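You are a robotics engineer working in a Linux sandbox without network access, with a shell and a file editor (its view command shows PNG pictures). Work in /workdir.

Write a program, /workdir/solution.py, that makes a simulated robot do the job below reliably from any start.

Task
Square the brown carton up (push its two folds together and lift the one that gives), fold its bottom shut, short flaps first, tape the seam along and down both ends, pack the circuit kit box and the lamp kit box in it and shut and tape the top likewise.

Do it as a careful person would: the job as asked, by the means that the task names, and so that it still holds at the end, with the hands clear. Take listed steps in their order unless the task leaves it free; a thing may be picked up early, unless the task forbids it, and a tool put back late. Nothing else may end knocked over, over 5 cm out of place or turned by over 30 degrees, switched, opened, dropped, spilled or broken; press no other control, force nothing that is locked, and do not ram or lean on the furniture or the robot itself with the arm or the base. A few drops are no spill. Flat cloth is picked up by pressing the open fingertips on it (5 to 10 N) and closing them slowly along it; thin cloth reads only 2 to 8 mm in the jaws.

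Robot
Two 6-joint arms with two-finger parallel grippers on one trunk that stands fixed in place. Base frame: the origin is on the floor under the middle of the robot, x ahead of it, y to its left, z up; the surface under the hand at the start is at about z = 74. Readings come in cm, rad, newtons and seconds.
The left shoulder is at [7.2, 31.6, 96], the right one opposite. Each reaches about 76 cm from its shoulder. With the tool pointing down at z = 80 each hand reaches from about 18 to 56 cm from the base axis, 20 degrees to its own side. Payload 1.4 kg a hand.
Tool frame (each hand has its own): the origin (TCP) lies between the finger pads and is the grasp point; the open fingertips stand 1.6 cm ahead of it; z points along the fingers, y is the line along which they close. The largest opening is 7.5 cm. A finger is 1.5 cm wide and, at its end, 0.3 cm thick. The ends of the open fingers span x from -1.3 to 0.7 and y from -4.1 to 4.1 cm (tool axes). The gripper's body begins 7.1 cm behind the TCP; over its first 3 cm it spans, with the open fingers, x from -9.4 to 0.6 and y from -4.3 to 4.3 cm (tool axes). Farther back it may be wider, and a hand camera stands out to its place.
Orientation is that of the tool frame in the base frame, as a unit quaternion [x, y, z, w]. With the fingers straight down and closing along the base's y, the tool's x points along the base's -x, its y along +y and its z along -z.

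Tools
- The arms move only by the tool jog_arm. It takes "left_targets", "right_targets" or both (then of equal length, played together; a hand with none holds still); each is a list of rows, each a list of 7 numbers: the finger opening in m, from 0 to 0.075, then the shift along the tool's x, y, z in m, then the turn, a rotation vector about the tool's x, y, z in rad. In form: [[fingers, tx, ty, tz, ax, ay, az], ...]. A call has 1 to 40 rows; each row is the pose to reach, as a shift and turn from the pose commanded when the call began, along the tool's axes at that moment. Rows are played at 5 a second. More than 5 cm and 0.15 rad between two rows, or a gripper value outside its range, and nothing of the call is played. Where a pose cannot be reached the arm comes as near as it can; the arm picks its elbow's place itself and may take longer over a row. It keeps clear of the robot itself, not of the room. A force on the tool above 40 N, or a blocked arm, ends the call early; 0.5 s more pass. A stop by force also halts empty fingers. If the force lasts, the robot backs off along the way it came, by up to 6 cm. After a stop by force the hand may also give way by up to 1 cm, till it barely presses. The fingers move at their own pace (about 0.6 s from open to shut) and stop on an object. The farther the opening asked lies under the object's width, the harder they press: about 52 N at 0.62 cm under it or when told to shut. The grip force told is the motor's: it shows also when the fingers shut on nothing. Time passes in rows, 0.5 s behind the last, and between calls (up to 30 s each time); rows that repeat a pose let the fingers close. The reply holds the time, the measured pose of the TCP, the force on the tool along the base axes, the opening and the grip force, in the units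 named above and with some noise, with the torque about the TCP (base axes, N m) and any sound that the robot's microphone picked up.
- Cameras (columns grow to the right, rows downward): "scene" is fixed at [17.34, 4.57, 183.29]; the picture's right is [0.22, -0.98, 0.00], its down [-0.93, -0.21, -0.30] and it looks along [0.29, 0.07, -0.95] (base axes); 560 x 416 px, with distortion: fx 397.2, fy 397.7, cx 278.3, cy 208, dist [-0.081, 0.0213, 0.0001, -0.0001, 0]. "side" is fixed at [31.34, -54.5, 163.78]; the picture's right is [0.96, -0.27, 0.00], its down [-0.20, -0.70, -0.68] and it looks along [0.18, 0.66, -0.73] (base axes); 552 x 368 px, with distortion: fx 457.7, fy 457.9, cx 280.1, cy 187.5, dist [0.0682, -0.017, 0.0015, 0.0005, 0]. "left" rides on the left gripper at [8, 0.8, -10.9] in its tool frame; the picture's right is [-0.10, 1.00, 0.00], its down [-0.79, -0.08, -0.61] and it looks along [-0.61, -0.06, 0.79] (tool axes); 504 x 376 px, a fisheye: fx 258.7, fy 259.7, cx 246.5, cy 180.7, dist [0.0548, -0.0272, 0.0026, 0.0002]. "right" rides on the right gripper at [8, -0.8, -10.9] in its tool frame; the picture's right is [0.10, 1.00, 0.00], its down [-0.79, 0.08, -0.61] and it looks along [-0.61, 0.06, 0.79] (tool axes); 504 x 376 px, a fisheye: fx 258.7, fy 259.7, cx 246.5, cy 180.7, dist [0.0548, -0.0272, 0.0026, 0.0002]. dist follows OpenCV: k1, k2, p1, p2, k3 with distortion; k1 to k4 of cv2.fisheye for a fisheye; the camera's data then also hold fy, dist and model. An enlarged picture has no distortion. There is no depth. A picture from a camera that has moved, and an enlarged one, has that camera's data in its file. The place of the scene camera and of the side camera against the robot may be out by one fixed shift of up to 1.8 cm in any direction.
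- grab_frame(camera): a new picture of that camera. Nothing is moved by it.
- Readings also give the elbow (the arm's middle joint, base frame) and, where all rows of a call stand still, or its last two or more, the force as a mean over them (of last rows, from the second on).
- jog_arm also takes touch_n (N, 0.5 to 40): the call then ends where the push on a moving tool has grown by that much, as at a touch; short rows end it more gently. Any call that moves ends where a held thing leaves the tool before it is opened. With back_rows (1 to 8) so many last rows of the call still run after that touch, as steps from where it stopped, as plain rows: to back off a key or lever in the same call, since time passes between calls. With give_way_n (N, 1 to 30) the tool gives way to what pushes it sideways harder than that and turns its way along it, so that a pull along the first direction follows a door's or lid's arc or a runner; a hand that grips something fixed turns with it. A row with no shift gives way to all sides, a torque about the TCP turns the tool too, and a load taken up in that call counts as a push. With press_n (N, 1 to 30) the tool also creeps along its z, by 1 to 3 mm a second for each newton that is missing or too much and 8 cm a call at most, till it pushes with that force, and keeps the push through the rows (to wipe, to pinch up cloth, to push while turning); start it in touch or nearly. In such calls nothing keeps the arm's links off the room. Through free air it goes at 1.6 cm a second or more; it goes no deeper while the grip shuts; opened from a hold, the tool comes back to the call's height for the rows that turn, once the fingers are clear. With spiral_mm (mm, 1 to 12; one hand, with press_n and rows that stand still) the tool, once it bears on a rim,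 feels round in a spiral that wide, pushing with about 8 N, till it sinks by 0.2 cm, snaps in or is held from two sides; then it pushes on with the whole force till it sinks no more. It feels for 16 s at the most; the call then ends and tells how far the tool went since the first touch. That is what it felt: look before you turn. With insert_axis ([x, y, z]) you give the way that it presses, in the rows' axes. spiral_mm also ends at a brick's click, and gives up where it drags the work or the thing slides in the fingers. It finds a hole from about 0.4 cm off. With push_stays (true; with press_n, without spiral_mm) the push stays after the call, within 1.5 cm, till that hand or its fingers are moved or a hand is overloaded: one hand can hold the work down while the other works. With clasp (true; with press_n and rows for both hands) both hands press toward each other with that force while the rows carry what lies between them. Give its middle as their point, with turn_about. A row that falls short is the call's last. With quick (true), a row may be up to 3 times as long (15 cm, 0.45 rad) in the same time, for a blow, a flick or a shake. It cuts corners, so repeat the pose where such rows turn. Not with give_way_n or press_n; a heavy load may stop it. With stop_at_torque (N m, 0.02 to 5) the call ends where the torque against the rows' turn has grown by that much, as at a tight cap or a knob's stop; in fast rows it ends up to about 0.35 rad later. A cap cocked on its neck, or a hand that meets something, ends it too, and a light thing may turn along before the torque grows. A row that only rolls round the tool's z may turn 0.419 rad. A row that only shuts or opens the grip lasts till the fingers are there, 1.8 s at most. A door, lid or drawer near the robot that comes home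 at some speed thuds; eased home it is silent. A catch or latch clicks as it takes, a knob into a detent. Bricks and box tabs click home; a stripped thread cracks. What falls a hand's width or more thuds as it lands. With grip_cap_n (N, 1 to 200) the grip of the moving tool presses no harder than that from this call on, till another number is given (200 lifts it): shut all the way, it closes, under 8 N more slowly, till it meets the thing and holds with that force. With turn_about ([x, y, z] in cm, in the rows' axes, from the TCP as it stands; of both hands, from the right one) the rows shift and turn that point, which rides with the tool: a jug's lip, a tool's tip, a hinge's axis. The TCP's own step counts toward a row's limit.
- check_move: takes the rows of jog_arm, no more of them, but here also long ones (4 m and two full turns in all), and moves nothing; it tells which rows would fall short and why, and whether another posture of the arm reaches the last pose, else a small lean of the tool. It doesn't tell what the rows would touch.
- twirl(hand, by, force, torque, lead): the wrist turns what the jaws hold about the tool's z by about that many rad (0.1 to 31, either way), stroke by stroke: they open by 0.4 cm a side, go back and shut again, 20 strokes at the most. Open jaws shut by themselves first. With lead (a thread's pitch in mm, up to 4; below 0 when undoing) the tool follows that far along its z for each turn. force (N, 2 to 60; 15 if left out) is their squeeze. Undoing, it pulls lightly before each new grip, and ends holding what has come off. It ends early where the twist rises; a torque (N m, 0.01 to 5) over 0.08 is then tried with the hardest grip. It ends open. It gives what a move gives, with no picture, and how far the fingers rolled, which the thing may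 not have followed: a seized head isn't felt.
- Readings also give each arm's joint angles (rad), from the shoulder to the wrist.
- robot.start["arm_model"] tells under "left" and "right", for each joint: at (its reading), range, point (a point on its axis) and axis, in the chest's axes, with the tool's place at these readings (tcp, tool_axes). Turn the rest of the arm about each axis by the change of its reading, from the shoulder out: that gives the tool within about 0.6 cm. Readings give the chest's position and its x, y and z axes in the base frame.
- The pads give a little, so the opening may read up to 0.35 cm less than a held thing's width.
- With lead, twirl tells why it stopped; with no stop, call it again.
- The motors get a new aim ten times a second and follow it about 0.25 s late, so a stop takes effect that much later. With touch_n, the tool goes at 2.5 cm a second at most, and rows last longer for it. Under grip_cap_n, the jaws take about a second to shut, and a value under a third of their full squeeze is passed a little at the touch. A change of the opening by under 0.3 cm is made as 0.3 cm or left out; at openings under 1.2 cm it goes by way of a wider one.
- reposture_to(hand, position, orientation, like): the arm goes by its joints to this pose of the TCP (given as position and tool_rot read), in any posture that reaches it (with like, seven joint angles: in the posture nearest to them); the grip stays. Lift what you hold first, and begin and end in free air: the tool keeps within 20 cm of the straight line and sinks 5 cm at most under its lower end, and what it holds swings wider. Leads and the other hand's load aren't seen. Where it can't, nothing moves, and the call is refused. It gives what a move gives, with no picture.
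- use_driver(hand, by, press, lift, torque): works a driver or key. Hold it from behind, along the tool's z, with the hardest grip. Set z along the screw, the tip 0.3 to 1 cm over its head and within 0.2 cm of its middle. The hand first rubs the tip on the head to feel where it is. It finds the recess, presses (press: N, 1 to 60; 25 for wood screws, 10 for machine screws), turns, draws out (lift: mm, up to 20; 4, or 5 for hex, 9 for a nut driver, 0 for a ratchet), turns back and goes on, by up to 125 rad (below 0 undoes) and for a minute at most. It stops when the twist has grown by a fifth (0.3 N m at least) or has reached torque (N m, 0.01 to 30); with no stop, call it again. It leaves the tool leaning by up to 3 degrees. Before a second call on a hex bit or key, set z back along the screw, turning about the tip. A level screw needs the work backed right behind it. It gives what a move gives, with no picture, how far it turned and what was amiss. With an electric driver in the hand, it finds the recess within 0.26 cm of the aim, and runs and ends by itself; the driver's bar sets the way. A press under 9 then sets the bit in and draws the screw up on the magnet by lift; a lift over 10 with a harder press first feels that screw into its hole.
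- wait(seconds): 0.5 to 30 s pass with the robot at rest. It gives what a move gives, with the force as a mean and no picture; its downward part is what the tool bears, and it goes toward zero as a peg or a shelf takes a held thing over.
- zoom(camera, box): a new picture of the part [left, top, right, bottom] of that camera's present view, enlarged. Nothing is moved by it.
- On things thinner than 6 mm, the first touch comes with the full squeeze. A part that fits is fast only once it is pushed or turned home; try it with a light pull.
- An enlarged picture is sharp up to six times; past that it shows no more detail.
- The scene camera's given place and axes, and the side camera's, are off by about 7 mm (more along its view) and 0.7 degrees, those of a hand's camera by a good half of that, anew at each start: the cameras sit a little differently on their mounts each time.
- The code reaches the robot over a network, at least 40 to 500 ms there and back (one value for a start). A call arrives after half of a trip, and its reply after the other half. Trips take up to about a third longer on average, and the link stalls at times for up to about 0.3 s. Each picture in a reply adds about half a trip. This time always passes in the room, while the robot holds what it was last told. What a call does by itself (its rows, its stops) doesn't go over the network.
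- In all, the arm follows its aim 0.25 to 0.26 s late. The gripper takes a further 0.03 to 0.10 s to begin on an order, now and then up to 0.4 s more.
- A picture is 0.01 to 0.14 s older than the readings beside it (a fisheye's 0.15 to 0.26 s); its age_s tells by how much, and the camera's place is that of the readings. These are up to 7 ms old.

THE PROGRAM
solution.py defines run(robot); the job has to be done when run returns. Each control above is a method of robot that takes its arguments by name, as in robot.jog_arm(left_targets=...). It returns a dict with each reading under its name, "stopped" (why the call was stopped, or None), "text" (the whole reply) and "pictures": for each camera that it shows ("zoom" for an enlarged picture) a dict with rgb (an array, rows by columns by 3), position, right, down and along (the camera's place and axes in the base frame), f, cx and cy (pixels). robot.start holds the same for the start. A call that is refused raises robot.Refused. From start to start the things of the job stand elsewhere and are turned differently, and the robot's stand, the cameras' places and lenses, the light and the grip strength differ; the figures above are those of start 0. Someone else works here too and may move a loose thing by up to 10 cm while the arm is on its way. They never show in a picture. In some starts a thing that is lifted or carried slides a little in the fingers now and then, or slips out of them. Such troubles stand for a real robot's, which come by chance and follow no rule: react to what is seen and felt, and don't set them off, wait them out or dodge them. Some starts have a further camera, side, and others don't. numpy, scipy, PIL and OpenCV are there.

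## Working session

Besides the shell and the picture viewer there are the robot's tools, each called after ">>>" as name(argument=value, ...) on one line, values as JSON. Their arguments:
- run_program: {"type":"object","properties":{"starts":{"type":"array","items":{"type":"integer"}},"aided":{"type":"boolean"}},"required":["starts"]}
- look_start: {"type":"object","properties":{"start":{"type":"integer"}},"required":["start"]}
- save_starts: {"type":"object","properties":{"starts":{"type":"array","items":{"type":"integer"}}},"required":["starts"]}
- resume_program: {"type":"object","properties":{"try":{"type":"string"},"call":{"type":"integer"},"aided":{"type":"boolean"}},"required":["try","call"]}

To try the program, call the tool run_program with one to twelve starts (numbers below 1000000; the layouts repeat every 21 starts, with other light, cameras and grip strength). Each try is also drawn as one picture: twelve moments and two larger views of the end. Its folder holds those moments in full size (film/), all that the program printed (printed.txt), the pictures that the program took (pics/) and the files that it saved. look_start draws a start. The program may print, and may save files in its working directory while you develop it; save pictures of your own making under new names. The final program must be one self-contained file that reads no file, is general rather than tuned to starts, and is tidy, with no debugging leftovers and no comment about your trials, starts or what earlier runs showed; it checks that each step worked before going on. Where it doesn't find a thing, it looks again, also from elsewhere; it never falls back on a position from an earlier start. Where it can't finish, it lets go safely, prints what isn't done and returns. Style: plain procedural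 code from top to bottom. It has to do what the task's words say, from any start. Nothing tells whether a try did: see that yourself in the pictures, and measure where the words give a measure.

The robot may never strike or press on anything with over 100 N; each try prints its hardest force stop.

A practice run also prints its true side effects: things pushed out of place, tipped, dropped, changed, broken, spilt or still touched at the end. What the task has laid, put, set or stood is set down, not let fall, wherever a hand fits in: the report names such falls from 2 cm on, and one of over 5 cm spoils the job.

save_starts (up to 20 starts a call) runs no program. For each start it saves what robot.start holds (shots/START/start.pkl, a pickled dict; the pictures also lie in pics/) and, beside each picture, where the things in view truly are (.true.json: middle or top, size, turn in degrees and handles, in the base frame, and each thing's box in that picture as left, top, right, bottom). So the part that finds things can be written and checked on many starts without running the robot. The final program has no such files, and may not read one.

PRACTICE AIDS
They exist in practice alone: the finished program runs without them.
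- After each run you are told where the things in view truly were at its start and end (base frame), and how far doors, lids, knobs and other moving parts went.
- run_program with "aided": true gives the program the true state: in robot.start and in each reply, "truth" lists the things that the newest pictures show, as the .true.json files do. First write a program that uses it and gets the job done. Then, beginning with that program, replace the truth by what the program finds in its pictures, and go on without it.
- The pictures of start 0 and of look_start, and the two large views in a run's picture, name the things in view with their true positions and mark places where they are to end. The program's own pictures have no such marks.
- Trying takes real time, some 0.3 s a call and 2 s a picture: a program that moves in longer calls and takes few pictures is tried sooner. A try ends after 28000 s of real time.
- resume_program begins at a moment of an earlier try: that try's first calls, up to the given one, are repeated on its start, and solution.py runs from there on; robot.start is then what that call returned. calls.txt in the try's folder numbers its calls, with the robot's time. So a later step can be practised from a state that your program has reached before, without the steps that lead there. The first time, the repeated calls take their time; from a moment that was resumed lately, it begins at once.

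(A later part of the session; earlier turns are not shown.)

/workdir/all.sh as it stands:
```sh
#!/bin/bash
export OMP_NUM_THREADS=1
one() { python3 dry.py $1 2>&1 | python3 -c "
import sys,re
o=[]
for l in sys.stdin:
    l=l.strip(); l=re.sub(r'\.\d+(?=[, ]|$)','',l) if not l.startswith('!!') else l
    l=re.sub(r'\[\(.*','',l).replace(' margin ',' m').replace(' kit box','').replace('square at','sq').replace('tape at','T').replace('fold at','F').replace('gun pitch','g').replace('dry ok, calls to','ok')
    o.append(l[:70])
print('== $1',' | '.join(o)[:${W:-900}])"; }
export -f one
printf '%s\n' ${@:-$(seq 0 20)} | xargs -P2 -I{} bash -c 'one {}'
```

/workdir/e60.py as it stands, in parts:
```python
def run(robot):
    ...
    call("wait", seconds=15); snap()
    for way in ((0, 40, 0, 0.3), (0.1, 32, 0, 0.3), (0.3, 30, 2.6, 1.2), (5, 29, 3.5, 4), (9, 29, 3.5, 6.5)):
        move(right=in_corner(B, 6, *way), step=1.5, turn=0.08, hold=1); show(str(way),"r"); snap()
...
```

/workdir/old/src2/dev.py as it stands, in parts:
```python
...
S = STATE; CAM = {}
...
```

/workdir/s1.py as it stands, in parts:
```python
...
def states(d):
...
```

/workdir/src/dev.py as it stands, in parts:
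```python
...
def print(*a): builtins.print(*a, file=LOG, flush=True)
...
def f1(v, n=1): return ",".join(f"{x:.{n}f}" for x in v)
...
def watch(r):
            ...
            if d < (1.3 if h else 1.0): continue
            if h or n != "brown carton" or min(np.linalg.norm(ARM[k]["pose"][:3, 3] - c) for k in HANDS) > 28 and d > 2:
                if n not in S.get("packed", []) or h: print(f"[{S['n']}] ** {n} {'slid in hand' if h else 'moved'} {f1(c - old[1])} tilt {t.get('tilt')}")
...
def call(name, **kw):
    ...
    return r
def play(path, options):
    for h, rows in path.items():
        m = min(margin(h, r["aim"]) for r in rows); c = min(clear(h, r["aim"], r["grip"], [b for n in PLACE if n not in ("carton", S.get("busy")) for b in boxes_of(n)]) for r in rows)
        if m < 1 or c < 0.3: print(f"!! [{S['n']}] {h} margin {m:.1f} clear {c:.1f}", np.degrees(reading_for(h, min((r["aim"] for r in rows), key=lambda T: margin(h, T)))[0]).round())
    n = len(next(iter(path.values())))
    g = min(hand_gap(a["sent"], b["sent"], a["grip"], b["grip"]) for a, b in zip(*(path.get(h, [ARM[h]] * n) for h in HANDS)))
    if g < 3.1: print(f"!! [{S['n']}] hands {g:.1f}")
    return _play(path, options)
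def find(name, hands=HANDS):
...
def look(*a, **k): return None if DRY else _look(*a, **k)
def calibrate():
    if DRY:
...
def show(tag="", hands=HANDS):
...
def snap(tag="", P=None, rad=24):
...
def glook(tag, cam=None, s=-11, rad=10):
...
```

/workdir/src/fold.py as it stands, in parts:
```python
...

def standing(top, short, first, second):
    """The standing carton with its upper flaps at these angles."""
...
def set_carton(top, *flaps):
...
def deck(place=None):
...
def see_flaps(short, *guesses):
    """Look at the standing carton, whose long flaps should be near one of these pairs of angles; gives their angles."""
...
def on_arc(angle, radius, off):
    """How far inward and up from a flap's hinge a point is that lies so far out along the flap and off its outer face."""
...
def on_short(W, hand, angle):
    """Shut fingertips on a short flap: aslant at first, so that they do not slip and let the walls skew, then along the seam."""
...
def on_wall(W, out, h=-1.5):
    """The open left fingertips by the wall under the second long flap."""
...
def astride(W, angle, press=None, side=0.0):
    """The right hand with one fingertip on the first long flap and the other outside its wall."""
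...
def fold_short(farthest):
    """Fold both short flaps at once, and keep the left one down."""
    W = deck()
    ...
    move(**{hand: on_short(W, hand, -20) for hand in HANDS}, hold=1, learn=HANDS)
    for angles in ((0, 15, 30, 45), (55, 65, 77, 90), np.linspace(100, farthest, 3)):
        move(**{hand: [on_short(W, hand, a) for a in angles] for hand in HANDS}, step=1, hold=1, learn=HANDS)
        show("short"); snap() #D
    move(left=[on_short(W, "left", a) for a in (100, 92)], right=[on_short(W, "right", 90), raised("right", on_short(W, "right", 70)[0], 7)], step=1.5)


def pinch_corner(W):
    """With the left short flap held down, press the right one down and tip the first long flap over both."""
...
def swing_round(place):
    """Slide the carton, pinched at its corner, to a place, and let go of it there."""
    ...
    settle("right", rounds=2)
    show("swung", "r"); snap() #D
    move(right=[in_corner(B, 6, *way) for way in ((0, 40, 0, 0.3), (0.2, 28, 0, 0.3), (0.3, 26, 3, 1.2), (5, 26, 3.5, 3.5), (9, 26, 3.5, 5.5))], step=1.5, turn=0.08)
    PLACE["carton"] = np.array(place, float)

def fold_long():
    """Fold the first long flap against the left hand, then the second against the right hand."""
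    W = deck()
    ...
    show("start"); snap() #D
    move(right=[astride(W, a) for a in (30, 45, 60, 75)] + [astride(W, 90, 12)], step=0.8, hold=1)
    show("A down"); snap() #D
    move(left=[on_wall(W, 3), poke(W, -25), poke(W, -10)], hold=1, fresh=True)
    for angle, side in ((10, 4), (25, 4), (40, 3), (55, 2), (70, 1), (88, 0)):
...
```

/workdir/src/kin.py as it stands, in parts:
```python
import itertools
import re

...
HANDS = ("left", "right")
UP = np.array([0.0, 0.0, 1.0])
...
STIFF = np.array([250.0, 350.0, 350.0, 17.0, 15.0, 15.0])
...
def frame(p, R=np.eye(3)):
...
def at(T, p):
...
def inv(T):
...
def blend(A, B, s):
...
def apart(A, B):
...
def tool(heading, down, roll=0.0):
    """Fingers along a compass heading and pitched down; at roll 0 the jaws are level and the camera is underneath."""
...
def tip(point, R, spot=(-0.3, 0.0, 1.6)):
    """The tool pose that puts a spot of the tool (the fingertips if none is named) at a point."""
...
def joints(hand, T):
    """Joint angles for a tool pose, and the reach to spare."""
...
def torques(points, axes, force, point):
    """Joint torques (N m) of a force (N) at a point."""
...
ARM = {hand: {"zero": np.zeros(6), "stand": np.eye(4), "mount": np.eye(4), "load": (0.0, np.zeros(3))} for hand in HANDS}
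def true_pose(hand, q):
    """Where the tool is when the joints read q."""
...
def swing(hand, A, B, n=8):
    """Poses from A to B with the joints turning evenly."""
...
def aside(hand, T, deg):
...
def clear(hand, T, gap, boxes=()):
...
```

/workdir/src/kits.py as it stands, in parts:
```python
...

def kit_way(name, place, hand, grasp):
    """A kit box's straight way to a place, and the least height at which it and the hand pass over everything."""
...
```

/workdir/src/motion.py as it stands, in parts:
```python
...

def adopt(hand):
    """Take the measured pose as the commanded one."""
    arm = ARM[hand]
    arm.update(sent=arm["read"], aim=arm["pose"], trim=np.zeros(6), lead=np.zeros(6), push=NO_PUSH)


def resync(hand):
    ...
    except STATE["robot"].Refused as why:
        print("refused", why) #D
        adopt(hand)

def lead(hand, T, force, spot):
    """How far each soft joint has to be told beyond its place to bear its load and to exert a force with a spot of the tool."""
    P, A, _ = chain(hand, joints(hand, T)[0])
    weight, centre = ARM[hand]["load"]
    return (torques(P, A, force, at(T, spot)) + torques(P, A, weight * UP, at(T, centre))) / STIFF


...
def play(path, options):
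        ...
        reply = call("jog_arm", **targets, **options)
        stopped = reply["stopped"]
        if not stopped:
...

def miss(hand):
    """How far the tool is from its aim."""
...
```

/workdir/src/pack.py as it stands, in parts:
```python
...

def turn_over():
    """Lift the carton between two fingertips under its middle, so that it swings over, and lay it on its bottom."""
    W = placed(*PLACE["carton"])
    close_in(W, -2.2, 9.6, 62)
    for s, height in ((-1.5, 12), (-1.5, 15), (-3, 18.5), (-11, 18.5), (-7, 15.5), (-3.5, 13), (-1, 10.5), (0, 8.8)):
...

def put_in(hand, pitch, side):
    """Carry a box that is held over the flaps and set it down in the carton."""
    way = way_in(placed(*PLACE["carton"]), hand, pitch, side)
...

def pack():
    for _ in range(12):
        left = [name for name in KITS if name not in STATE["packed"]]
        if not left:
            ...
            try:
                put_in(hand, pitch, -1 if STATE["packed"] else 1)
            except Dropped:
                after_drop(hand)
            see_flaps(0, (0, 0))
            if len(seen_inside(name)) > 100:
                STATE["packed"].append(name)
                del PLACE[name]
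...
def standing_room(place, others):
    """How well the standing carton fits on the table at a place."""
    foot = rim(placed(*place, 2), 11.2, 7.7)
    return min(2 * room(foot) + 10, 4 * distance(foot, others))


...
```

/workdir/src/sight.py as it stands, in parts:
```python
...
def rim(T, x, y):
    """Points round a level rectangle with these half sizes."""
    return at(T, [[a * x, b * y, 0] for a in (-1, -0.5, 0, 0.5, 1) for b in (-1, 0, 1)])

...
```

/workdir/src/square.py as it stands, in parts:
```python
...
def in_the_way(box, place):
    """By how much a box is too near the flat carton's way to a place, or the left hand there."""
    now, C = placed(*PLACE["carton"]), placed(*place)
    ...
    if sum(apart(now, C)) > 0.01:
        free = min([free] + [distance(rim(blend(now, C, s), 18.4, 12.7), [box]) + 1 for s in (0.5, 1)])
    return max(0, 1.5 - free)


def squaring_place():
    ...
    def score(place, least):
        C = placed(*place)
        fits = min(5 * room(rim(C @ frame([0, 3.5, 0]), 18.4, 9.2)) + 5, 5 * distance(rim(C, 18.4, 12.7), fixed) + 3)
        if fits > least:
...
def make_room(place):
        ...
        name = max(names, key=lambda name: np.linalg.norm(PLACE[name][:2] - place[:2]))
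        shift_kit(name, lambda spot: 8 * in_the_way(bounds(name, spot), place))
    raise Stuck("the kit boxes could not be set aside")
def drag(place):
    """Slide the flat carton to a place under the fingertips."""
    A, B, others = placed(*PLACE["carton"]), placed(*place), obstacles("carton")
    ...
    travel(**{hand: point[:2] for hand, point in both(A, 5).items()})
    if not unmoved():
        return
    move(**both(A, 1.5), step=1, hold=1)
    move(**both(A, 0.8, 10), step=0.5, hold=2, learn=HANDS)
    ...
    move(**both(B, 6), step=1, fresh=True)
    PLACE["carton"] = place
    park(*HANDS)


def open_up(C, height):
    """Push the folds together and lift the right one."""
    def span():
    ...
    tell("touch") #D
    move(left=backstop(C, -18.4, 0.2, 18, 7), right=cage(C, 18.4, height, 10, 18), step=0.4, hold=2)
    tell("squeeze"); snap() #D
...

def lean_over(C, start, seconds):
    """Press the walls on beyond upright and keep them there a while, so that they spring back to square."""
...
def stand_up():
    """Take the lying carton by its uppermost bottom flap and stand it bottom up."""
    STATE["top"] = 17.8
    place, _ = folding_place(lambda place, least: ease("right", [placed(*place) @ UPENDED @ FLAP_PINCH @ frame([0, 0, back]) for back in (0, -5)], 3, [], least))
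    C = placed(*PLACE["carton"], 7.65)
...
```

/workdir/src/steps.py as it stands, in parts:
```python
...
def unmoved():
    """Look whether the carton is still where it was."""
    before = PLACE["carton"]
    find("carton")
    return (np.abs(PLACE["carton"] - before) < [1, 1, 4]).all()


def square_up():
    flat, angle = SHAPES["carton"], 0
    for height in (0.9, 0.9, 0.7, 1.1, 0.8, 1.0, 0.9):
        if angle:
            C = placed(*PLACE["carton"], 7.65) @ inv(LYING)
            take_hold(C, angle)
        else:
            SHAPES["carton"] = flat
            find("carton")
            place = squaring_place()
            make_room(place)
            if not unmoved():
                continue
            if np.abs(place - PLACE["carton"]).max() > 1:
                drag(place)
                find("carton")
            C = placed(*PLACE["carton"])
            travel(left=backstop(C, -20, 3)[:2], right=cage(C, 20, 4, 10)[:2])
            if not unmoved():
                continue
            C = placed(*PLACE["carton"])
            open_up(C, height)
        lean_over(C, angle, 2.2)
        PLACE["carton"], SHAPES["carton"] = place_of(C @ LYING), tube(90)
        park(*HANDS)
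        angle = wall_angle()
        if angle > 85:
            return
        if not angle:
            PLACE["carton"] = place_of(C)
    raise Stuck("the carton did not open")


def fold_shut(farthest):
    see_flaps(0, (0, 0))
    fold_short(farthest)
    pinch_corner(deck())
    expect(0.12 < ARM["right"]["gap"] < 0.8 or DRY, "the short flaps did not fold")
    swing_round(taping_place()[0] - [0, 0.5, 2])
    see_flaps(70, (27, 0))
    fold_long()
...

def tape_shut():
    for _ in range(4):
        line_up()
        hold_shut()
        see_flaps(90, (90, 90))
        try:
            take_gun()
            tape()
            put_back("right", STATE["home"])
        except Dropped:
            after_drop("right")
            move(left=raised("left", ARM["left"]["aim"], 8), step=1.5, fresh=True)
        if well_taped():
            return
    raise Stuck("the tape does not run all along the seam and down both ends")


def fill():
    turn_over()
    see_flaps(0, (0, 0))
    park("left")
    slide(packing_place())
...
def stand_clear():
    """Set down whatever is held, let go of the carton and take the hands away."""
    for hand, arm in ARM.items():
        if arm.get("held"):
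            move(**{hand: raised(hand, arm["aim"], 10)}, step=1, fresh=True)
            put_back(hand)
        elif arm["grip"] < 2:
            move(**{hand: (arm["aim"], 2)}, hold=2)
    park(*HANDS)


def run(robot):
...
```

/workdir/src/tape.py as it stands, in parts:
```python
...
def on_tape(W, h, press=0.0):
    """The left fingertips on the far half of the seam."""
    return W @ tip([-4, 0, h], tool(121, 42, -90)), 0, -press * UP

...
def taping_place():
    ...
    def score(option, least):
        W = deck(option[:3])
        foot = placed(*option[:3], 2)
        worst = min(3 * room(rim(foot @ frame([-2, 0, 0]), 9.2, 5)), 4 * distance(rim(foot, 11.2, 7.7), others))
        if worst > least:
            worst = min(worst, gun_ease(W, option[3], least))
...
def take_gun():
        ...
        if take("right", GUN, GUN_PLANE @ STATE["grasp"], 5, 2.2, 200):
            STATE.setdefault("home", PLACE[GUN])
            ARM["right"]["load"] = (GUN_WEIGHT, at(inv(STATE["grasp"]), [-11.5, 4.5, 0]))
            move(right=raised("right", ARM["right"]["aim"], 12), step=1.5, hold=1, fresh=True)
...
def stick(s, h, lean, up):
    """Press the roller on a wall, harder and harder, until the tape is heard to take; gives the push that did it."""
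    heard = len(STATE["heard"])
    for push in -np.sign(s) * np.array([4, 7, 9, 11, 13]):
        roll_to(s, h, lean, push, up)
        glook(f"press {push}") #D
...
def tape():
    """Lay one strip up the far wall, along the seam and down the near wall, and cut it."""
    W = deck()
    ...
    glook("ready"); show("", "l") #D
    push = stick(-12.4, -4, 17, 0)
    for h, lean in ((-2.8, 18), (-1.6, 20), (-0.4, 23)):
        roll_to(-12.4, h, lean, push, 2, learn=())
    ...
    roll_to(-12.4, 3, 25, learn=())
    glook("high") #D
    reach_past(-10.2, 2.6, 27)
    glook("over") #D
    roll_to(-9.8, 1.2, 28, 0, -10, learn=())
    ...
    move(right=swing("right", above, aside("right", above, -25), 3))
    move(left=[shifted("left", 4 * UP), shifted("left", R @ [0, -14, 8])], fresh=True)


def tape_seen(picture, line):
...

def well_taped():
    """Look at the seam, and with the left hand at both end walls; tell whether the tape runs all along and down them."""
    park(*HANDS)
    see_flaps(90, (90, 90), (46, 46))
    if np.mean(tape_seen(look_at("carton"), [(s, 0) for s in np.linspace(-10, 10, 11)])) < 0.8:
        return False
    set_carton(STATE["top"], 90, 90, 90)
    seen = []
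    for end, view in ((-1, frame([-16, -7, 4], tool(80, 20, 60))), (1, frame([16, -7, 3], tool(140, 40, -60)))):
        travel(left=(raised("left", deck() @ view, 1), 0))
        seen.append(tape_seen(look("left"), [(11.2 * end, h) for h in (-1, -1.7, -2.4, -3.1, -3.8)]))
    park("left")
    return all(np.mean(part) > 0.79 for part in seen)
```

```bash
cd /workdir && cat > /tmp/t.py <<'E'
import re
exec(open('/workdir/s1.py').read())
rows=[]
for d in ['086_start7','086_start14','086_start15','086_start17','086_start18','086_start19','086_start20','084_start9','084_start11']:
    ST=states('runs/'+d)
    for n,st in ST.items():
        for h in HANDS:
            a=st['ARM'][h]; dd,an=apart(a['sent'],a['read']); q=np.degrees(joints(h,a['sent'])[0]-a['q'])
            if dd>5: rows.append((round(dd,1),round(np.degrees(an)),round(np.abs(q).max()),round(np.degrees(np.abs(a['lead']).max())),d[9:],n,h[0]))
for k in range(3):
    seen_=set(); out=[]
    for r in sorted(rows,key=lambda r:-r[k]):
        if (r[4],r[6],r[5]//25) not in seen_: seen_.add((r[4],r[6],r[5]//25)); out.append(r)
    print(*[tuple(float(x) if isinstance(x,np.floating) else x for x in r) for r in out[:6]])
E
python3 /tmp/t.py
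```

```text
(10.7, 27, 18, 3, '15', 71, 'r') (10.1, 24, 18, 15, '18', 63, 'r') (9.9, 23, 18, 14, '18', 103, 'r') (9.6, 21, 17, 18, '15', 258, 'l') (9.5, 24, 18, 16, '15', 105, 'r') (9.5, 22, 18, 15, '18', 145, 'r')
(10.7, 27, 18, 3, '15', 71, 'r') (9.5, 24, 18, 16, '15', 105, 'r') (10.1, 24, 18, 15, '18', 63, 'r') (8.7, 23, 17, 16, '17', 66, 'r') (9.9, 23, 18, 14, '18', 103, 'r') (7.9, 23, 19, 0, '18', 196, 'l')
(8.2, 23, 21, 17, '19', 100, 'r') (8.9, 23, 21, 3, '20', 150, 'r') (9.7, 25, 20, 16, '15', 67, 'r') (7.7, 21, 20, 18, '19', 99, 'r') (8.5, 22, 20, 17, '20', 147, 'r') (7.7, 21, 19, 17, '7', 78, 'r')
```

```bash
cd /workdir && cat > /tmp/ed.py <<'E'
exec(open('/workdir/sub.py').read())
sub('motion.py',
('''    """How far each soft joint has to be told beyond its place to bear its load and to exert a force with a spot of the tool."""''',
 '''    """How far each soft joint has to be told beyond its place to bear its load and to exert a force with a spot of the tool;
    never so far that the controller takes the arm for blocked."""'''),
('''    return (torques(P, A, force, at(T, spot)) + torques(P, A, weight * UP, at(T, centre))) / STIFF
''','''    bend = (torques(P, A, force, at(T, spot)) + torques(P, A, weight * UP, at(T, centre))) / STIFF
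    return bend / max(1, np.abs(bend).max() / 0.305)
'''),
('''def play(path, options):
    """Send the rows of a path, in as many calls as it takes."""
    done, total = 0, len(next(iter(path.values())))
    while done < total:
        targets, first = {}, {hand: {key: ARM[hand][key] for key in rows[0]} for hand, rows in path.items()}
        for hand, rows in path.items():
            steps = [(row["grip"], inv(ARM[hand]["sent"]) @ row["sent"]) for row in rows[done:done + 40]]
''','''def short_rows(path):
    """The same path, with more rows wherever a step is too long for the controller."""
    fine, last = {hand: [] for hand in path}, {hand: ARM[hand] for hand in path}
    for rows in (dict(zip(path, rows)) for rows in zip(*path.values())):
        parts = 1 + int(np.max([np.divide(apart(last[hand]["sent"], row["sent"]), (4.9, 0.148)) for hand, row in rows.items()]))
        for hand, row in rows.items():
            fine[hand] += [{**row, "sent": blend(last[hand]["sent"], row["sent"], s / parts)} for s in range(1, parts + 1)]
        last = rows
    return fine


def play(path, options):
    """Send the rows of a path, in as many calls as it takes."""
    while any(path.values()):
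        path = short_rows(path)
        done, targets = min(40, *map(len, path.values())), {}
        for hand, rows in path.items():
            steps = [(row["grip"], inv(ARM[hand]["sent"]) @ row["sent"]) for row in rows[:done]]
'''))
swap('motion.py','''        stopped = reply["stopped"]''','def miss(hand)','''        stopped = reply["stopped"] or ""
        if stopped:
            found = re.search(r"row (\\d+)", stopped)
            done = min(int(found.group(1)) if found else 1, done)
        for hand, rows in path.items():
            arm = ARM[hand]
            if stopped:
                line = [arm] + rows[:done]
                passed = [blend(a["sent"], b["sent"], s) for a, b in zip(line, line[1:]) for s in np.linspace(0, 1, 6)]
                sent = min(passed, key=lambda T: np.dot(apart(T, arm["read"]), [1, 10]))
                if "measured one" in stopped and (len(path) == 1 or hand + " hand" in stopped):
                    sent = arm["read"]
                adopt(hand, sent)
                arm.update(grip=rows[done - 1]["grip"], lost=True)
            else:
                arm.update(rows[done - 1])
                if f"{hand} hand out of reach" in reply["text"]:
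                    print(f"[{S['n']}] SHORT", hand, f1(miss(hand)), re.search(hand + " hand out of reach.*", reply["text"]).group(0)[55:200]) #D
                    arm["lost"] = True
                    if apart(arm["sent"], arm["read"])[0] > 4:
                        adopt(hand, arm["read"])
        check_loads(stopped)
        if stopped and "held thing left" not in stopped:
            return stopped
        path = {hand: rows[done:] for hand, rows in path.items()}
    return None


''')
sub('motion.py',
('''def adopt(hand):
    """Take the measured pose as the commanded one."""
    arm = ARM[hand]
    arm.update(sent=arm["read"], aim=arm["pose"], trim=np.zeros(6), lead=np.zeros(6), push=NO_PUSH)
''','''def adopt(hand, sent):
    """Take a pose, as the controller reads it, for the commanded one."""
    ARM[hand].update(sent=sent, aim=true_pose(hand, joints(hand, sent)[0]), trim=np.zeros(6), lead=np.zeros(6), push=NO_PUSH)
'''),
('''        print("refused", why) #D
        adopt(hand)''','''        print("refused", why) #D
        adopt(hand, arm["read"])'''))
sub('sight.py',
('''        adopt(hand)
        ARM[hand]["grip"]''','''        adopt(hand, ARM[hand]["read"])
        ARM[hand]["grip"]'''),
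('''[[a * x, b * y, 0] for a in (-1, -0.5, 0, 0.5, 1) for b in (-1, 0, 1)]''','''np.mgrid[-x:x:9j, -y:y:5j, 0:1].reshape(3, -1).T'''),
('''"""Points round a level rectangle with these half sizes."""''','''"""Points all over a level rectangle with these half sizes."""'''),
('''def calibrate():''','''def take_stock(hands=HANDS):
    """Find again each loose thing whose colour shows beside its place; tell whether there was one."""
    if DRY: return False #D
    picture, strayed = look(), []
    for name in PLACE.keys() - {"carton"}:
        colour, faces = moved(SHAPES[name], PLACE[name])[-1]
        points = np.dstack([GRID, np.full(GRID.shape[:2], faces[..., 2].max())])
        shown = cv2.erode((sample(picture, colour, points) > 0.3).astype(np.uint8), np.ones((2, 2)))
        off = np.abs(at(inv(placed(*PLACE[name])), points[shown > 0]) - (SHAPES[name][colour].min((0, 1)) + SHAPES[name][colour].max((0, 1))) / 2)
        beside = (off - np.ptp(SHAPES[name][colour], axis=(0, 1)) / 2)[:, :2].max(1)
        if np.sum((beside > 3) & (beside < 13)) > 20:
            strayed.append(name)
    for name in strayed:
        print(f"[{S['n']}] strayed", name) #D
        find(name, hands)
    return bool(strayed)


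def calibrate():'''))
sub('square.py',
('''        free = min([free] + [distance(rim(blend(now, C, s), 18.4, 12.7), [box]) + 1 for s in (0.5, 1)])
    return max(0, 1.5 - free)
''','''        free = min([free] + [distance(rim(blend(now, C, s) @ frame(3 * UP), 18.4, 12.7), [box]) for s in (0.25, 0.5, 0.75, 1)])
    return max(0, 1.5 - min(free, distance(rim(C @ frame([-21, 0, 3]), 4, 12.7), [box])))
'''),
('''"""By how much a box is too near the flat carton's way to a place, or the left hand there."""''','''"""By how much a box is too near the flat carton's way to a place, or the left hand and the leaning wall there."""'''),
('''5 * distance(rim(C, 18.4, 12.7), fixed) + 3)''','''5 * distance(rim(C @ frame([-3, 0, 3]), 21.4, 12.7), fixed) + 3)'''),
('''lambda spot: 8 * in_the_way(bounds(name, spot), place))''','''lambda spot: 8 * in_the_way(bounds(name, spot), place) + in_work_area(spot))'''),
('''    """Push the folds together and lift the right one."""''','''    """Push the folds together and lift the right one; tell whether they came nearer to each other."""'''))
swap('square.py','''    move(left=backstop(C, -18.4, 0.2, 18, 7)''','def lean_over','''    for push in (17, 25):
        move(left=backstop(C, -18.4, 0.2, push, 7), right=cage(C, 18.4, height, 10, push), step=0.4, hold=2)
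        if span() < 33 and not DRY:
            break
    tell("squeeze"); snap() #D
    flat = span()
    for x, up, press in ((18.1, 3.5, 2), (16.4, 8, 4)):
        if span() > 32 or DRY:
            move(left=backstop(C, -18.4, 0.2, 25, 6), right=cage(C, x, up, 10, 25, press), step=0.4, hold=2)
            tell("lift"); snap() #D
    if 32 < span() < flat - 0.7 or DRY:
        return True
    if span() > 32:
        move(left=backstop(C, -18.4, 0.2, 20, 6), right=cage(C, 18.4, 1.5, 10, 20), step=0.5, hold=1)
    move(left=[backstop(C, -19, 2.5), backstop(C, -21, 6)], right=[cage(C, 19.5, 3, 10), cage(C, 20, 7, 10)], step=1, fresh=True)
    return False


''')
sub('kits.py',
('''def kit_way(name''','''def in_work_area(place):
    """How deep a kit box at a place lies in the part of the table where the standing carton is moved about."""
    return max(0, -distance(kit_rim(placed(*place)), [(placed(42, -4, 0), np.array([19, 25, 50]))]))


def kit_way(name'''))
sub('steps.py',
('''    """Look whether the carton is still where it was."""
    before = PLACE["carton"]
    find("carton")
    return (np.abs(PLACE["carton"] - before) < [1, 1, 4]).all()
''','''    """Look whether the carton and the things round it are still where they were."""
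    before, aims = PLACE["carton"], [arm["aim"] for arm in ARM.values()]
    strayed = take_stock()
    find("carton")
    parked = any(arm["aim"] is not aim for arm, aim in zip(ARM.values(), aims))
    return not strayed and not parked and (np.abs(PLACE["carton"] - before) < [1, 1, 4]).all()
'''))
swap('steps.py','def square_up','def tape_shut','''def square_up():
    flat, angle, heights = SHAPES["carton"], 0, itertools.cycle((0.9, 0.7, 1.1))
    for _ in range(12):
        if angle:
            C = placed(*PLACE["carton"], 7.65) @ inv(LYING)
            take_hold(C, angle)
        else:
            park(*HANDS)
            SHAPES["carton"] = flat
            take_stock()
            find("carton")
            place = squaring_place()
            make_room(place)
            if not unmoved() or np.abs(place - PLACE["carton"]).max() > 1 and not drag(place):
                continue
            C = find("carton")
            travel(left=backstop(C, -20, 3)[:2], right=cage(C, 20, 4, 10)[:2])
            if not unmoved():
                continue
            C = placed(*PLACE["carton"])
            if not open_up(C, next(heights)):
                continue
        lean_over(C, angle, 4)
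        PLACE["carton"], SHAPES["carton"] = place_of(C @ LYING), tube(90)
        park(*HANDS)
        angle = wall_angle()
        if angle > 85:
            return
        if not angle:
            PLACE["carton"] = place_of(C)
    raise Stuck("the carton did not open")


def fold_shut(farthest):
    take_stock()
    see_flaps(0, (0, 0))
    fold_short(farthest)
    pinch_corner(deck())
    expect(0.12 < ARM["right"]["gap"] < 0.8 or DRY, "the short flaps did not fold")
    take_stock(())
    swing_round(taping_place()[0] - [0, 0.5, 2])
    see_flaps(70, (27, 0))
    for _ in range(3):
        if fold_first():
            fold_second()
            if min(see_flaps(70, (46, 46))) > 25:
                return
        else:
            press_far_flap(farthest)
            see_flaps(70, (27, 0))
    raise Stuck("the long flaps did not fold")


''')
sub('square.py',
('''    """Slide the flat carton to a place under the fingertips."""''','''    """Slide the flat carton to a place under the fingertips, unless something has been moved meanwhile; tell whether it was done."""'''),
('''    if not unmoved():
        return
''','''    if not unmoved():
        return False
'''),
('''    PLACE["carton"] = place
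    park(*HANDS)
''','''    PLACE["carton"] = place
    park(*HANDS)
    return True
'''),
('''    STATE["top"] = 17.8
    place''','''    take_stock()
    STATE["top"] = 17.8
    place'''))
sub('fold.py',
('''np.linspace(100, farthest, 3)):
        move(**{hand: [on_short(W, hand, a) for a in angles] for hand in HANDS}, step=1, hold=1, learn=HANDS)
        show("short"); snap() #D
''','''np.linspace(100, farthest, 3)):
        move(**{hand: [on_short(W, hand, a - SIGN[hand] * max(0, a - 100) / 12) for a in angles] for hand in HANDS}, step=1, hold=1, learn=HANDS)
        show("short"); snap() #D
    call("wait", seconds=CREASING)
'''),
('''def standing(top''','''CREASING = 20


def standing(top'''),
('''    """Fold both short flaps at once, and keep the left one down."""''','''    """Fold both short flaps at once, hold them till their creases have set, and keep the left one down."""'''),
('''    show("swung", "r"); snap() #D
''','''    call("wait", seconds=CREASING)
    show("swung", "r"); snap() #D
'''),
('''((0, 40, 0, 0.3), (0.2, 28, 0, 0.3), (0.3, 26, 3, 1.2), (5, 26, 3.5, 3.5), (9, 26, 3.5, 5.5))''','''((0, 40, 0, 0.3), (0.1, 32, 0, 0.3), (0.3, 30, 2.6, 1.2), (5, 29, 3.5, 4), (9, 29, 3.5, 6.5))'''),
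('''def fold_long():
    """Fold the first long flap against the left hand, then the second against the right hand."""''','''def fold_first():
    """Fold the first long flap against the left hand; tell whether it went down."""'''),
('''    move(right=[astride(W, a) for a in (30, 45, 60, 75)] + [astride(W, 90, 12)], step=0.8, hold=1)
    show("A down"); snap() #D
''','''    move(right=[astride(W, a) for a in (30, 45, 58)], step=0.8, hold=1)
    show("A half"); snap() #D
    if np.linalg.norm(miss("right")) > 2:
        move(left=on_wall(W, 5, 2), right=[astride(W, 15), raised("right", astride(W, 0)[0], 5)], step=1, fresh=True)
        return False
    move(right=[astride(W, 75), astride(W, 90, 12)], step=0.8, hold=1)
    show("A down"); snap() #D
    return True


def press_far_flap(farthest):
    """Crease the far short flap again, which has risen and bars the first long flap."""
    see_flaps(70, (22, 0))
    W, way = deck(), []
    for angle in (70, 90, farthest - 10):
        inward, up = on_arc(angle, 5.2, 0.4)
        way.append(W @ tip([inward - 11, -2, up - 0.2], tool(180, 62), (0.3, 0, 1.6)))
    above = way[0] @ frame([0, 0, -9])
    travel(right=(above, 0))
    move(right=way, step=1, hold=1, learn=["right"])
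    call("wait", seconds=CREASING)
    show("far flap", "r"); snap() #D
    move(right=[way[0], above], step=1.5, fresh=True)
    park("right")


def fold_second():
    """Fold the second long flap against the right hand, which holds the first one down, and let both rise."""
    W = deck()
'''))
sub('tape.py',
('''    """The left fingertips on the far half of the seam."""
    return W @ tip([-4, 0, h]''','''    """The left fingertips beside the far half of the seam."""
    return W @ tip([-4, -2, h]'''),
('''        foot = placed(*option[:3], 2)
        worst = min(3 * room(rim(foot @ frame([-2, 0, 0]), 9.2, 5)), 4 * distance(rim(foot, 11.2, 7.7), others))
''','''        worst = min(3 * room(rim(W @ frame([-2, 0, 0]), 9.2, 5)), standing_room(option[:3], others) + 2)
'''),
('''    """Lay one strip up the far wall, along the seam and down the near wall, and cut it."""''',
 '''    """Lay one strip up the far wall, along the seam and down the near wall, and cut it; tell whether the tape was heard
    to run on the far wall, which no camera sees."""'''),
('''    push = stick(-12.4, -4, 17, 0)
''','''    heard = len(STATE["heard"])
    push = stick(-12.4, -4, 17, 0)
'''),
('''    glook("high") #D
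''','''    glook("high") #D
    on_far_wall = STATE["heard"][heard:].count("rip") >= 2
'''),
('''    move(left=[shifted("left", 4 * UP), shifted("left", R @ [0, -14, 8])], fresh=True)
''','''    move(left=[shifted("left", 4 * UP), shifted("left", R @ [0, -14, 8])], fresh=True)
    return on_far_wall or DRY
'''))
swap('tape.py','def well_taped',None,'''def well_taped():
    """Look at the seam, and with the left hand at the near wall; tell whether the tape runs all along and down them."""
    park(*HANDS)
    see_flaps(90, (90, 90), (46, 46))
    if np.mean(tape_seen(look_at("carton"), [(s, 0) for s in np.linspace(-10, 10, 11)])) < 0.8:
        return False
    set_carton(STATE["top"], 90, 90, 90)
    for view in (frame([16, -7, 3], tool(140, 40, -60)), frame([18, -4, 5], tool(150, 48, -50))):
        travel(left=(raised("left", deck() @ view, 1), 0))
        seen = np.mean(tape_seen(look("left"), [(11.2, h) for h in (-1, -1.6, -2.2, -2.8, -3.4)])) > 0.7
        if seen:
            break
    park("left")
    return seen
''')
swap('steps.py','def tape_shut','def fill','''def tape_shut():
    on_far_wall = False
    for _ in range(4):
        take_stock()
        line_up()
        hold_shut()
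        see_flaps(90, (90, 90))
        try:
            take_gun()
            on_far_wall |= tape()
            put_back("right", STATE["home"])
        except Dropped:
            STATE["dropped"] = True
            after_drop("right")
            move(left=raised("left", ARM["left"]["aim"], 8), step=1.5, fresh=True)
        if well_taped() and on_far_wall:
            return
    raise Stuck("the tape does not run all along the seam and down both ends")


''')
sub('tape.py',('''            STATE.setdefault("home", PLACE[GUN])
''','''            if not STATE.pop("dropped", False):
                STATE["home"] = PLACE[GUN]
'''))
sub('pack.py',
('''    """How well the standing carton fits on the table at a place."""
    foot = rim(placed(*place, 2), 11.2, 7.7)
    return min(2 * room(foot) + 10, 4 * distance(foot, others))
''','''    """How well the standing carton fits on the table at a place, and past the other things on its way there."""
    feet = [rim(blend(placed(*PLACE["carton"], 2), placed(*place, 2), s), 11.2, 7.7) for s in (0.35, 0.7, 1)]
    return min(2 * room(feet[-1]) + 10, 4 * distance(feet[-1], others), 4 * distance(np.vstack(feet), others) + 6)
'''))
swap('pack.py','def put_in','def pack()','''def carry_over(hand, goal):
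    """Lift a box and bring it over the flaps, coming in from the side at their height."""
    start, held = ARM[hand]["aim"], ARM[hand]["held"]
    high, others = raised(hand, start, 20), obstacles(held["name"])
    side = np.sign(joints(hand, start)[0][0] - joints(hand, goal)[0][0])

    def route(deg):
        beside = aside(hand, goal, side * deg)
        return [raised(hand, start, 8), high] + swing(hand, high, beside, 8) + swing(hand, beside, goal, 5)

    def score(deg, _):
        return 8 * min(1.5, *(min(distance(at(T @ inv(held["grasp"]), dots(KIT)), others), clear(hand, T, 5, others)) for T in route(deg)[1:-3]))

    deg, easy = choose([(deg / 30, deg) for deg in (10, 20, 30, 40, 50)], score)
    print("carry", deg, "margin", round(easy)) #D
    move(**{hand: route(deg)}, step=2.5, turn=0.09, hold=1, fresh=True)


def put_in(hand, pitch, side):
    """Set the box that a hand holds down in the carton; if it meets something there, put it back on the table."""
    carry_over(hand, frame(UP) @ way_in(placed(*PLACE["carton"]), hand, pitch, side)[0])
    track()
    way = way_in(placed(*PLACE["carton"]), hand, pitch, side)
    for i, T in enumerate(way):
        stopped = move(**{hand: T}, step=1, turn=0.05, hold=1, learn=[hand])
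        show("in" if i else "over", [hand]); snap() #D
        if stopped or miss(hand)[2] > 1.3:
            move(**{hand: way[:i][::-1] + [frame(UP) @ way[0]]}, step=1, turn=0.05, fresh=True)
            move(**{hand: swing(hand, ARM[hand]["aim"], aside(hand, ARM[hand]["aim"], -35 * SIGN[hand]))})
            put_back(hand)
            break
    else:
        move(**{hand: frame(-0.5 * UP) @ way[-1]}, step=0.5, hold=1, learn=[hand])
        ARM[hand].update(load=(0.0, np.zeros(3)), held=None)
        STATE.update(busy=None, width=0) #D
        move(**{hand: (ARM[hand]["aim"], 6.2)}, hold=3)
        show("let go", [hand]); snap() #D
        move(**{hand: [way[-1] @ frame([0, 0, -5]), (way[1], 3), (way[0], 0)]}, step=1.5, fresh=True, grip_cap_n=200)
    park(hand)


''')
sub('pack.py',
('''                put_in(hand, pitch, -1 if STATE["packed"] else 1)
''','''                put_in(hand, pitch, side)
'''),
('''def pack():
    for _ in range(12):''','''def pack():
    side = 1
    for _ in range(12):'''),
('''            if len(seen_inside(name)) > 100:
''','''            inside = seen_inside(name)
            if len(inside) > 100:
                side = -1 if np.median(inside[:, 1]) >= 0 else 1
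'''))
sub('steps.py',
('''    turn_over()
    see_flaps(0, (0, 0))
    park("left")
''','''    take_stock()
    turn_over()
    see_flaps(0, (0, 0))
    park("left")
    take_stock()
'''),
('''    for hand, arm in ARM.items():
        if arm.get("held"):
            move(**{hand: raised(hand, arm["aim"], 10)}, step=1, fresh=True)
            put_back(hand)
        elif arm["grip"] < 2:
            move(**{hand: (arm["aim"], 2)}, hold=2)
    park(*HANDS)
''','''    for hand, arm in ARM.items():
        with contextlib.suppress(Stuck, STATE["robot"].Refused):
            if arm.get("held"):
                move(**{hand: raised(hand, arm["aim"], 10)}, step=1, fresh=True)
                put_back(hand)
            elif arm["grip"] < 2:
                move(**{hand: (arm["aim"], 2)}, hold=2)
            park(hand)
'''))
sub('kin.py',('import itertools\n','import contextlib\nimport itertools\n'))
sub('dev.py',('''            if h or n != "brown carton" or''','''            if n == "brown carton" and abs(c[2] - old[1][2]) > 3 and S.get("step") not in (1, 2, 5): print(f"[{S['n']}] ** carton tipped")
            if h or n != "brown carton" or'''))
E
python3 /tmp/ed.py
NODRY=1 ./mk.sh none.py && W=330 ./all.sh
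```

```text
== 0 sq 45,1,-85 -> 48,4,-72 m12 | drag ((-14, 9, 0), (14, -9, 0)) m12 | F 43,6,-95 m12 | T 44,-9,-176,66 m8 | g 57 m10 | F 44,0,-95 m12 | slide (-1, 60) m12 | pack lamp left 68 m12  | carry 10 m12 | pack circuit left 68 m-21  | shift circuit left 64,25,-12 -> 57,24,-6 m18 h 2 p 55 | pack circuit left 68 m12  | carry 20 m12 | F 44,0,
== 1 sq 53,-16,-59 -> 54,-14,-72 m10 | shift circuit left 51,13,169 -> 39,33,185 m15 h 8 p 85 | drag ((-14, -9, 0), (14, 9, 0)) m12 | F 44,-6,-95 m12 | T 41,-14,-180,60 m12 | g 63 m9 | F 40,-4,-95 m12 | slide (-1, 60) m12 | pack circuit left 78 m12  | carry 10 m12 | pack lamp left 78 m12  | carry 10 m12 | F 40,-4,-95 m12 | T 41,-7,-1
== 2 sq 46,-2,-104 -> 44,-2,-114 m12 | drag ((-14, -3, 0), (14, 3, 0)) m12 | F 47,4,-114 m12 | T 41,-11,-176,60 m11 | g 60 m9 | F 38,-6,-95 m12 | slide (-1, 60) m12 | pack circuit left 78 m12  | carry 10 m12 | pack lamp left 78 m12  | carry 10 m12 | F 38,-6,-95 m12 | T 41,-7,-164,48 m6 | g 51 m4 | ok 257
== 3 sq 47,2,-90 -> 47,2,-90 m9 | shift lamp left 50,35,173 -> 51,39,166 m17 h 2 p 85 | shift circuit left 49,28,2 -> 48,51,1 m15 h 8 p 85 | F 42,8,-95 m12 | T 41,-11,-176,60 m11 | g 60 m9 | F 40,-4,-95 m12 | slide (-1, 60) m12 | pack circuit left 78 m12  | carry 10 m12 | pack lamp left 78 m12  | carry 10 m12 | F 40,-4,-95 m12 | T 41
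== 4 sq 47,-7,-116 -> 48,-8,-114 m10 | shift circuit left 52,20,-151 -> 39,27,-210 m18 h 2 p 85 | drag ((-14, -3, 0), (14, 3, 0)) m12 | F 44,-2,-95 m12 | T 40,-11,-176,60 m12 | g 63 m9 | F 38,-6,-95 m12 | slide (-1, 60) m12 | pack circuit left 78 m12  | carry 10 m12 | pack lamp left 68 m12  | carry 10 m12 | F 38,-6,-95 m12 | T 41,-7,
== 5 sq 47,-7,-100 -> 46,-6,-100 m10 | shift circuit left 50,19,28 -> 42,30,25 m18 h 2 p 85 | drag ((-14, -3, 0), (14, 3, 0)) m12 | F 47,1,-100 m8 | T 40,-11,-176,60 m12 | g 63 m9 | F 38,-6,-95 m12 | slide (-1, 60) m12 | pack circuit left 78 m12  | carry 10 m12 | pack lamp left 68 m-5  | shift lamp left 59,35,144 -> 57,36,136 m18 h 2
== 6 sq 52,7,-90 -> 48,2,-86 m12 | drag ((-8, 9, 0), (14, -9, 0)) m12 | F 43,6,-95 m12 | T 44,-9,-176,66 m8 | g 57 m10 | F 44,0,-95 m12 | slide (-1, 60) m12 | pack circuit left 68 m12  | carry 20 m12 | pack lamp left 78 m12  | carry 10 m12 | F 44,0,-95 m12 | T 44,-9,-168,48 m6 | g 63 m6 | ok 257
== 7 sq 52,-3,-90 -> 52,-3,-90 m10 | shift circuit left 60,20,-3 -> 63,27,-3 m16 h 2 p 35 | F 44,2,-95 m12 | T 45,-15,-184,54 m10 | g 54 m11 | F 44,0,-95 m12 | slide (-1, 60) m12 | pack lamp left 78 m12  | carry 10 m12 | pack circuit left 68 m-13  | shift circuit left 63,27,-3 -> 57,27,-3 m18 h 2 p 55 | pack circuit left 68 m12  | ca
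== 9 sq 42,-8,-90 -> 42,8,-100 m12 | shift lamp left 42,35,-128 -> 39,45,-130 m18 h 2 p 85 | shift circuit left 49,18,165 -> 54,42,144 m13 h 2 p 85 | drag ((-14, -3, 0), (14, 3, 0)) m12 | !! [46] right m-5.1 clear 10.7 [ 55.  74.  14.  67. -16.  64.] | !! [47] right m-2.3 clear 11.1 [ 54.  73.  16.  66. -16.  64.] | F 40,12,-95 m12 |
== 8 sq 54,12,-24 -> 46,6,-79 m8 | shift circuit left 43,34,-5 -> 36,48,56 m6 h 8 p 85 | drag ((-14, 9, 0), (8, -9, 0)) m12 | F 40,12,-95 m12 | T 40,-4,-168,66 m8 | g 54 m10 | F 40,-4,-95 m12 | slide (-1, 60) m12 | pack lamp left 78 m12  | carry 10 m12 | pack circuit left 78 m12  | carry 10 m12 | F 40,-4,-95 m12 | T 41,-7,-164,48 m6 
== 11 sq 53,0,-87 -> 46,6,-72 m10 | shift circuit left 38,38,106 -> 36,48,81 m18 h 2 p 85 | drag ((-14, 9, 0), (8, -9, 0)) m12 | F 40,12,-95 m12 | T 39,-9,-172,60 m12 | g 63 m9 | F 38,-6,-95 m12 | slide (-1, 60) m12 | pack circuit left 78 m12  | carry 10 m12 | pack lamp left 78 m12  | carry 10 m12 | F 38,-6,-95 m12 | T 41,-7,-164,48 m
== 10 sq 50,-4,-82 -> 50,-4,-82 m10 | shift circuit left 64,23,174 -> 63,27,177 m17 h 2 p 55 | F 44,2,-95 m12 | T 44,-16,-184,54 m10 | g 57 m9 | F 44,0,-95 m12 | slide (-1, 60) m12 | pack lamp left 78 m9  | carry 10 m12 | pack circuit left 68 m-13  | shift circuit left 63,27,177 -> 57,27,176 m18 h 2 p 55 | pack circuit left 68 m12  | 
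== 12 sq 48,2,-106 -> 46,2,-100 m9 | shift circuit left 46,26,0 -> 60,36,56 m16 h 2 p 35 | drag ((-14, 9, 0), (14, -9, 0)) m12 | F 43,6,-95 m12 | T 39,-9,-172,60 m12 | g 63 m9 | F 38,-6,-95 m12 | slide (-1, 60) m12 | pack lamp left 78 m12  | carry 10 m12 | pack circuit left 68 m-5  | shift circuit left 60,36,56 -> 57,36,56 m18 h 2 p 5
== 13 sq 47,-3,-90 -> 47,-3,-90 m10 | shift circuit left 49,23,2 -> 39,42,70 m15 h 8 p 85 | F 44,2,-95 m12 | T 41,-14,-180,60 m12 | g 63 m9 | F 38,-6,-95 m12 | slide (-1, 60) m12 | pack lamp left 78 m12  | carry 10 m12 | pack circuit left 78 m12  | carry 10 m12 | F 38,-6,-95 m12 | T 41,-7,-164,48 m6 | g 51 m4 | ok 261
== 15 sq 48,1,-94 -> 48,1,-94 m9 | shift circuit left 54,28,2 -> 60,36,31 m17 h 2 p 70 | F 44,2,-95 m12 | T 44,-12,-180,54 m9 | g 54 m11 | F 44,0,-95 m12 | slide (-1, 60) m12 | pack lamp left 78 m12  | carry 10 m12 | pack circuit left 68 m-5  | shift circuit left 60,36,31 -> 57,36,31 m18 h 2 p 55 | pack circuit left 68 m12  | carry 20
== 14 sq 49,-23,-114 -> 50,-18,-72 m10 | drag ((-14, 3, 0), (8, -9, 0)) m12 | F 48,-12,-105 m12 | T 42,-16,-184,66 m10 | g 63 m9 | F 38,-10,-125 m2 | slide (-1, 60) m12 | pack circuit right 68 m-68  | shift circuit left 65,0,-42 -> 51,-6,-38 m18 h 2 p 45 | pack circuit right 68 m11  | carry 10 m12 | pack lamp right 68 m-148  | shift l
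== 17 sq 48,-9,-110 -> 48,-9,-110 m8 | shift circuit left 51,17,-10 -> 45,30,-50 m18 h 2 p 85 | F 44,-2,-95 m12 | T 45,-15,-184,60 m10 | g 54 m11 | F 44,0,-95 m12 | slide (-1, 60) m12 | pack circuit left 78 m12  | carry 10 m12 | pack lamp left 68 m-7  | shift lamp left 61,29,146 -> 57,30,155 m18 h 2 p 55 | pack lamp left 68 m12  | car
== 16 sq 44,-23,-117 -> 44,-20,-121 m4 | shift circuit left 67,-8,-42 -> 69,-3,-52 m-6 h 2 p 35 | shift circuit left 69,-3,-52 -> 69,15,36 m1 h 8 p 45 | drag ((-14, -9, 0), (8, 9, 0)) m12 | F 46,-18,-105 m6 | !! [53] right m-4.4 clear 17.4 [-11.  40.  44.  92.  45. -85.] | !! [54] right m-1.0 clear 16.1 [-11.  43.  38.  89.  45. -85.]
== 18 sq 43,11,-123 -> 42,0,-121 m8 | drag ((-8, -9, 0), (8, 9, 0)) m12 | F 45,6,-121 m10 | T 39,-5,-168,54 m10 | g 60 m9 | F 38,-6,-95 m12 | slide (-1, 60) m12 | pack circuit left 78 m12  | carry 10 m12 | pack lamp left 78 m12  | carry 10 m12 | F 38,-6,-95 m12 | T 40,-5,-160,48 m6 | g 51 m4 | !! [226] left m37.7 clear -0.3 [-66.  25.
== 19 sq 49,-8,-91 -> 50,-6,-86 m10 | shift circuit left 52,17,-11 -> 60,36,-18 m15 h 8 p 70 | drag ((-14, 9, 0), (14, -9, 0)) m12 | F 44,2,-95 m12 | T 41,-14,-180,60 m12 | g 63 m9 | F 40,-4,-95 m12 | slide (-1, 60) m12 | pack lamp left 88 m6  | carry 10 m12 | pack circuit left 68 m-5  | shift circuit left 60,36,-18 -> 57,36,-18 m18 h
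== 20 sq 50,1,-98 -> 48,2,-86 m10 | shift circuit left 59,29,12 -> 60,33,3 m18 h 2 p 70 | drag ((-14, 9, 0), (14, -9, 0)) m12 | F 43,6,-95 m12 | T 44,-9,-176,66 m8 | g 57 m10 | F 44,0,-95 m12 | slide (-1, 60) m12 | pack lamp left 78 m12  | carry 10 m12 | pack circuit left 68 m1  | shift circuit left 60,33,3 -> 57,33,3 m18 h 2 p 70 | p
```

```bash
cd /workdir && W=1500 ./all.sh 14 16; W=2500 ./all.sh 18 9 | grep -oE "^== [0-9]+|!![^|]*" | cut -c1-70; python3 map.py 14 16
```

```text
== 14 sq 49,-23,-114 -> 50,-18,-72 m10 | drag ((-14, 3, 0), (8, -9, 0)) m12 | F 48,-12,-105 m12 | T 42,-16,-184,66 m10 | g 63 m9 | F 38,-10,-125 m2 | slide (-1, 60) m12 | pack circuit right 68 m-68  | shift circuit left 65,0,-42 -> 51,-6,-38 m18 h 2 p 45 | pack circuit right 68 m11  | carry 10 m12 | pack lamp right 68 m-148  | shift lamp left 78,13,-180 -> 51,-3,-166 m16 h 2 p 35 | pack lamp right 68 m9  | carry 10 m12 | F 44,-22,-95 m12 | slide (-1, 60) m12 | T 44,-9,-168,54 m5 | g 63 m6 | ok 288
== 16 sq 44,-23,-117 -> 44,-20,-121 m4 | shift circuit left 67,-8,-42 -> 69,-3,-52 m-6 h 2 p 35 | shift circuit left 69,-3,-52 -> 69,15,36 m1 h 8 p 45 | drag ((-14, -9, 0), (8, 9, 0)) m12 | F 46,-18,-105 m6 | !! [53] right m-4.4 clear 17.4 [-11.  40.  44.  92.  45. -85.] | !! [54] right m-1.0 clear 16.1 [-11.  43.  38.  89.  45. -85.] | T 47,-18,-188,54 m6 | g 57 m10 | !! [110] left m-0.6 clear 15.8 [-37.  68.  18.  50. -23. -67.] | !! [130] left m-0.6 clear 15.8 [-37.  68.  18.  50. -23. -67.] | F 43,-8,-125 m-5 | slide (-1, 60) m12 | pack circuit right 88 m-106  | shift circuit left 69,15,36 -> 54,-9,10 m11 h 8 p 45 | pack circuit right 68 m9  | carry 10 m12 | pack lamp right 88 m-111  | shift lamp left 73,2,123 -> 54,-12,138 m12 h 2 p 28 | pack lamp right 68 m10  | carry 10 m12 | F 49,-20,-95 m12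 | slide (-1, 60) m12 | T 47,-18,-180,48 m6 | g 60 m7 | ok 303
== 18
!! [226] left m37.7 clear -0.3 [-66.  25. 103.  24.  50. -56.] 
== 9
!! [46] right m-5.1 clear 10.7 [ 55.  74.  14.  67. -16.  64.] 
!! [47] right m-2.3 clear 11.1 [ 54.  73.  16.  66. -16.  64.] 
!! [50] right m13.1 clear -0.2 [-41.  -0. 102.  75.   3. -41.] 
!! [51] right m35.3 clear 0.3 [ 72.  36. 123. -53. -34. -66.] 
```

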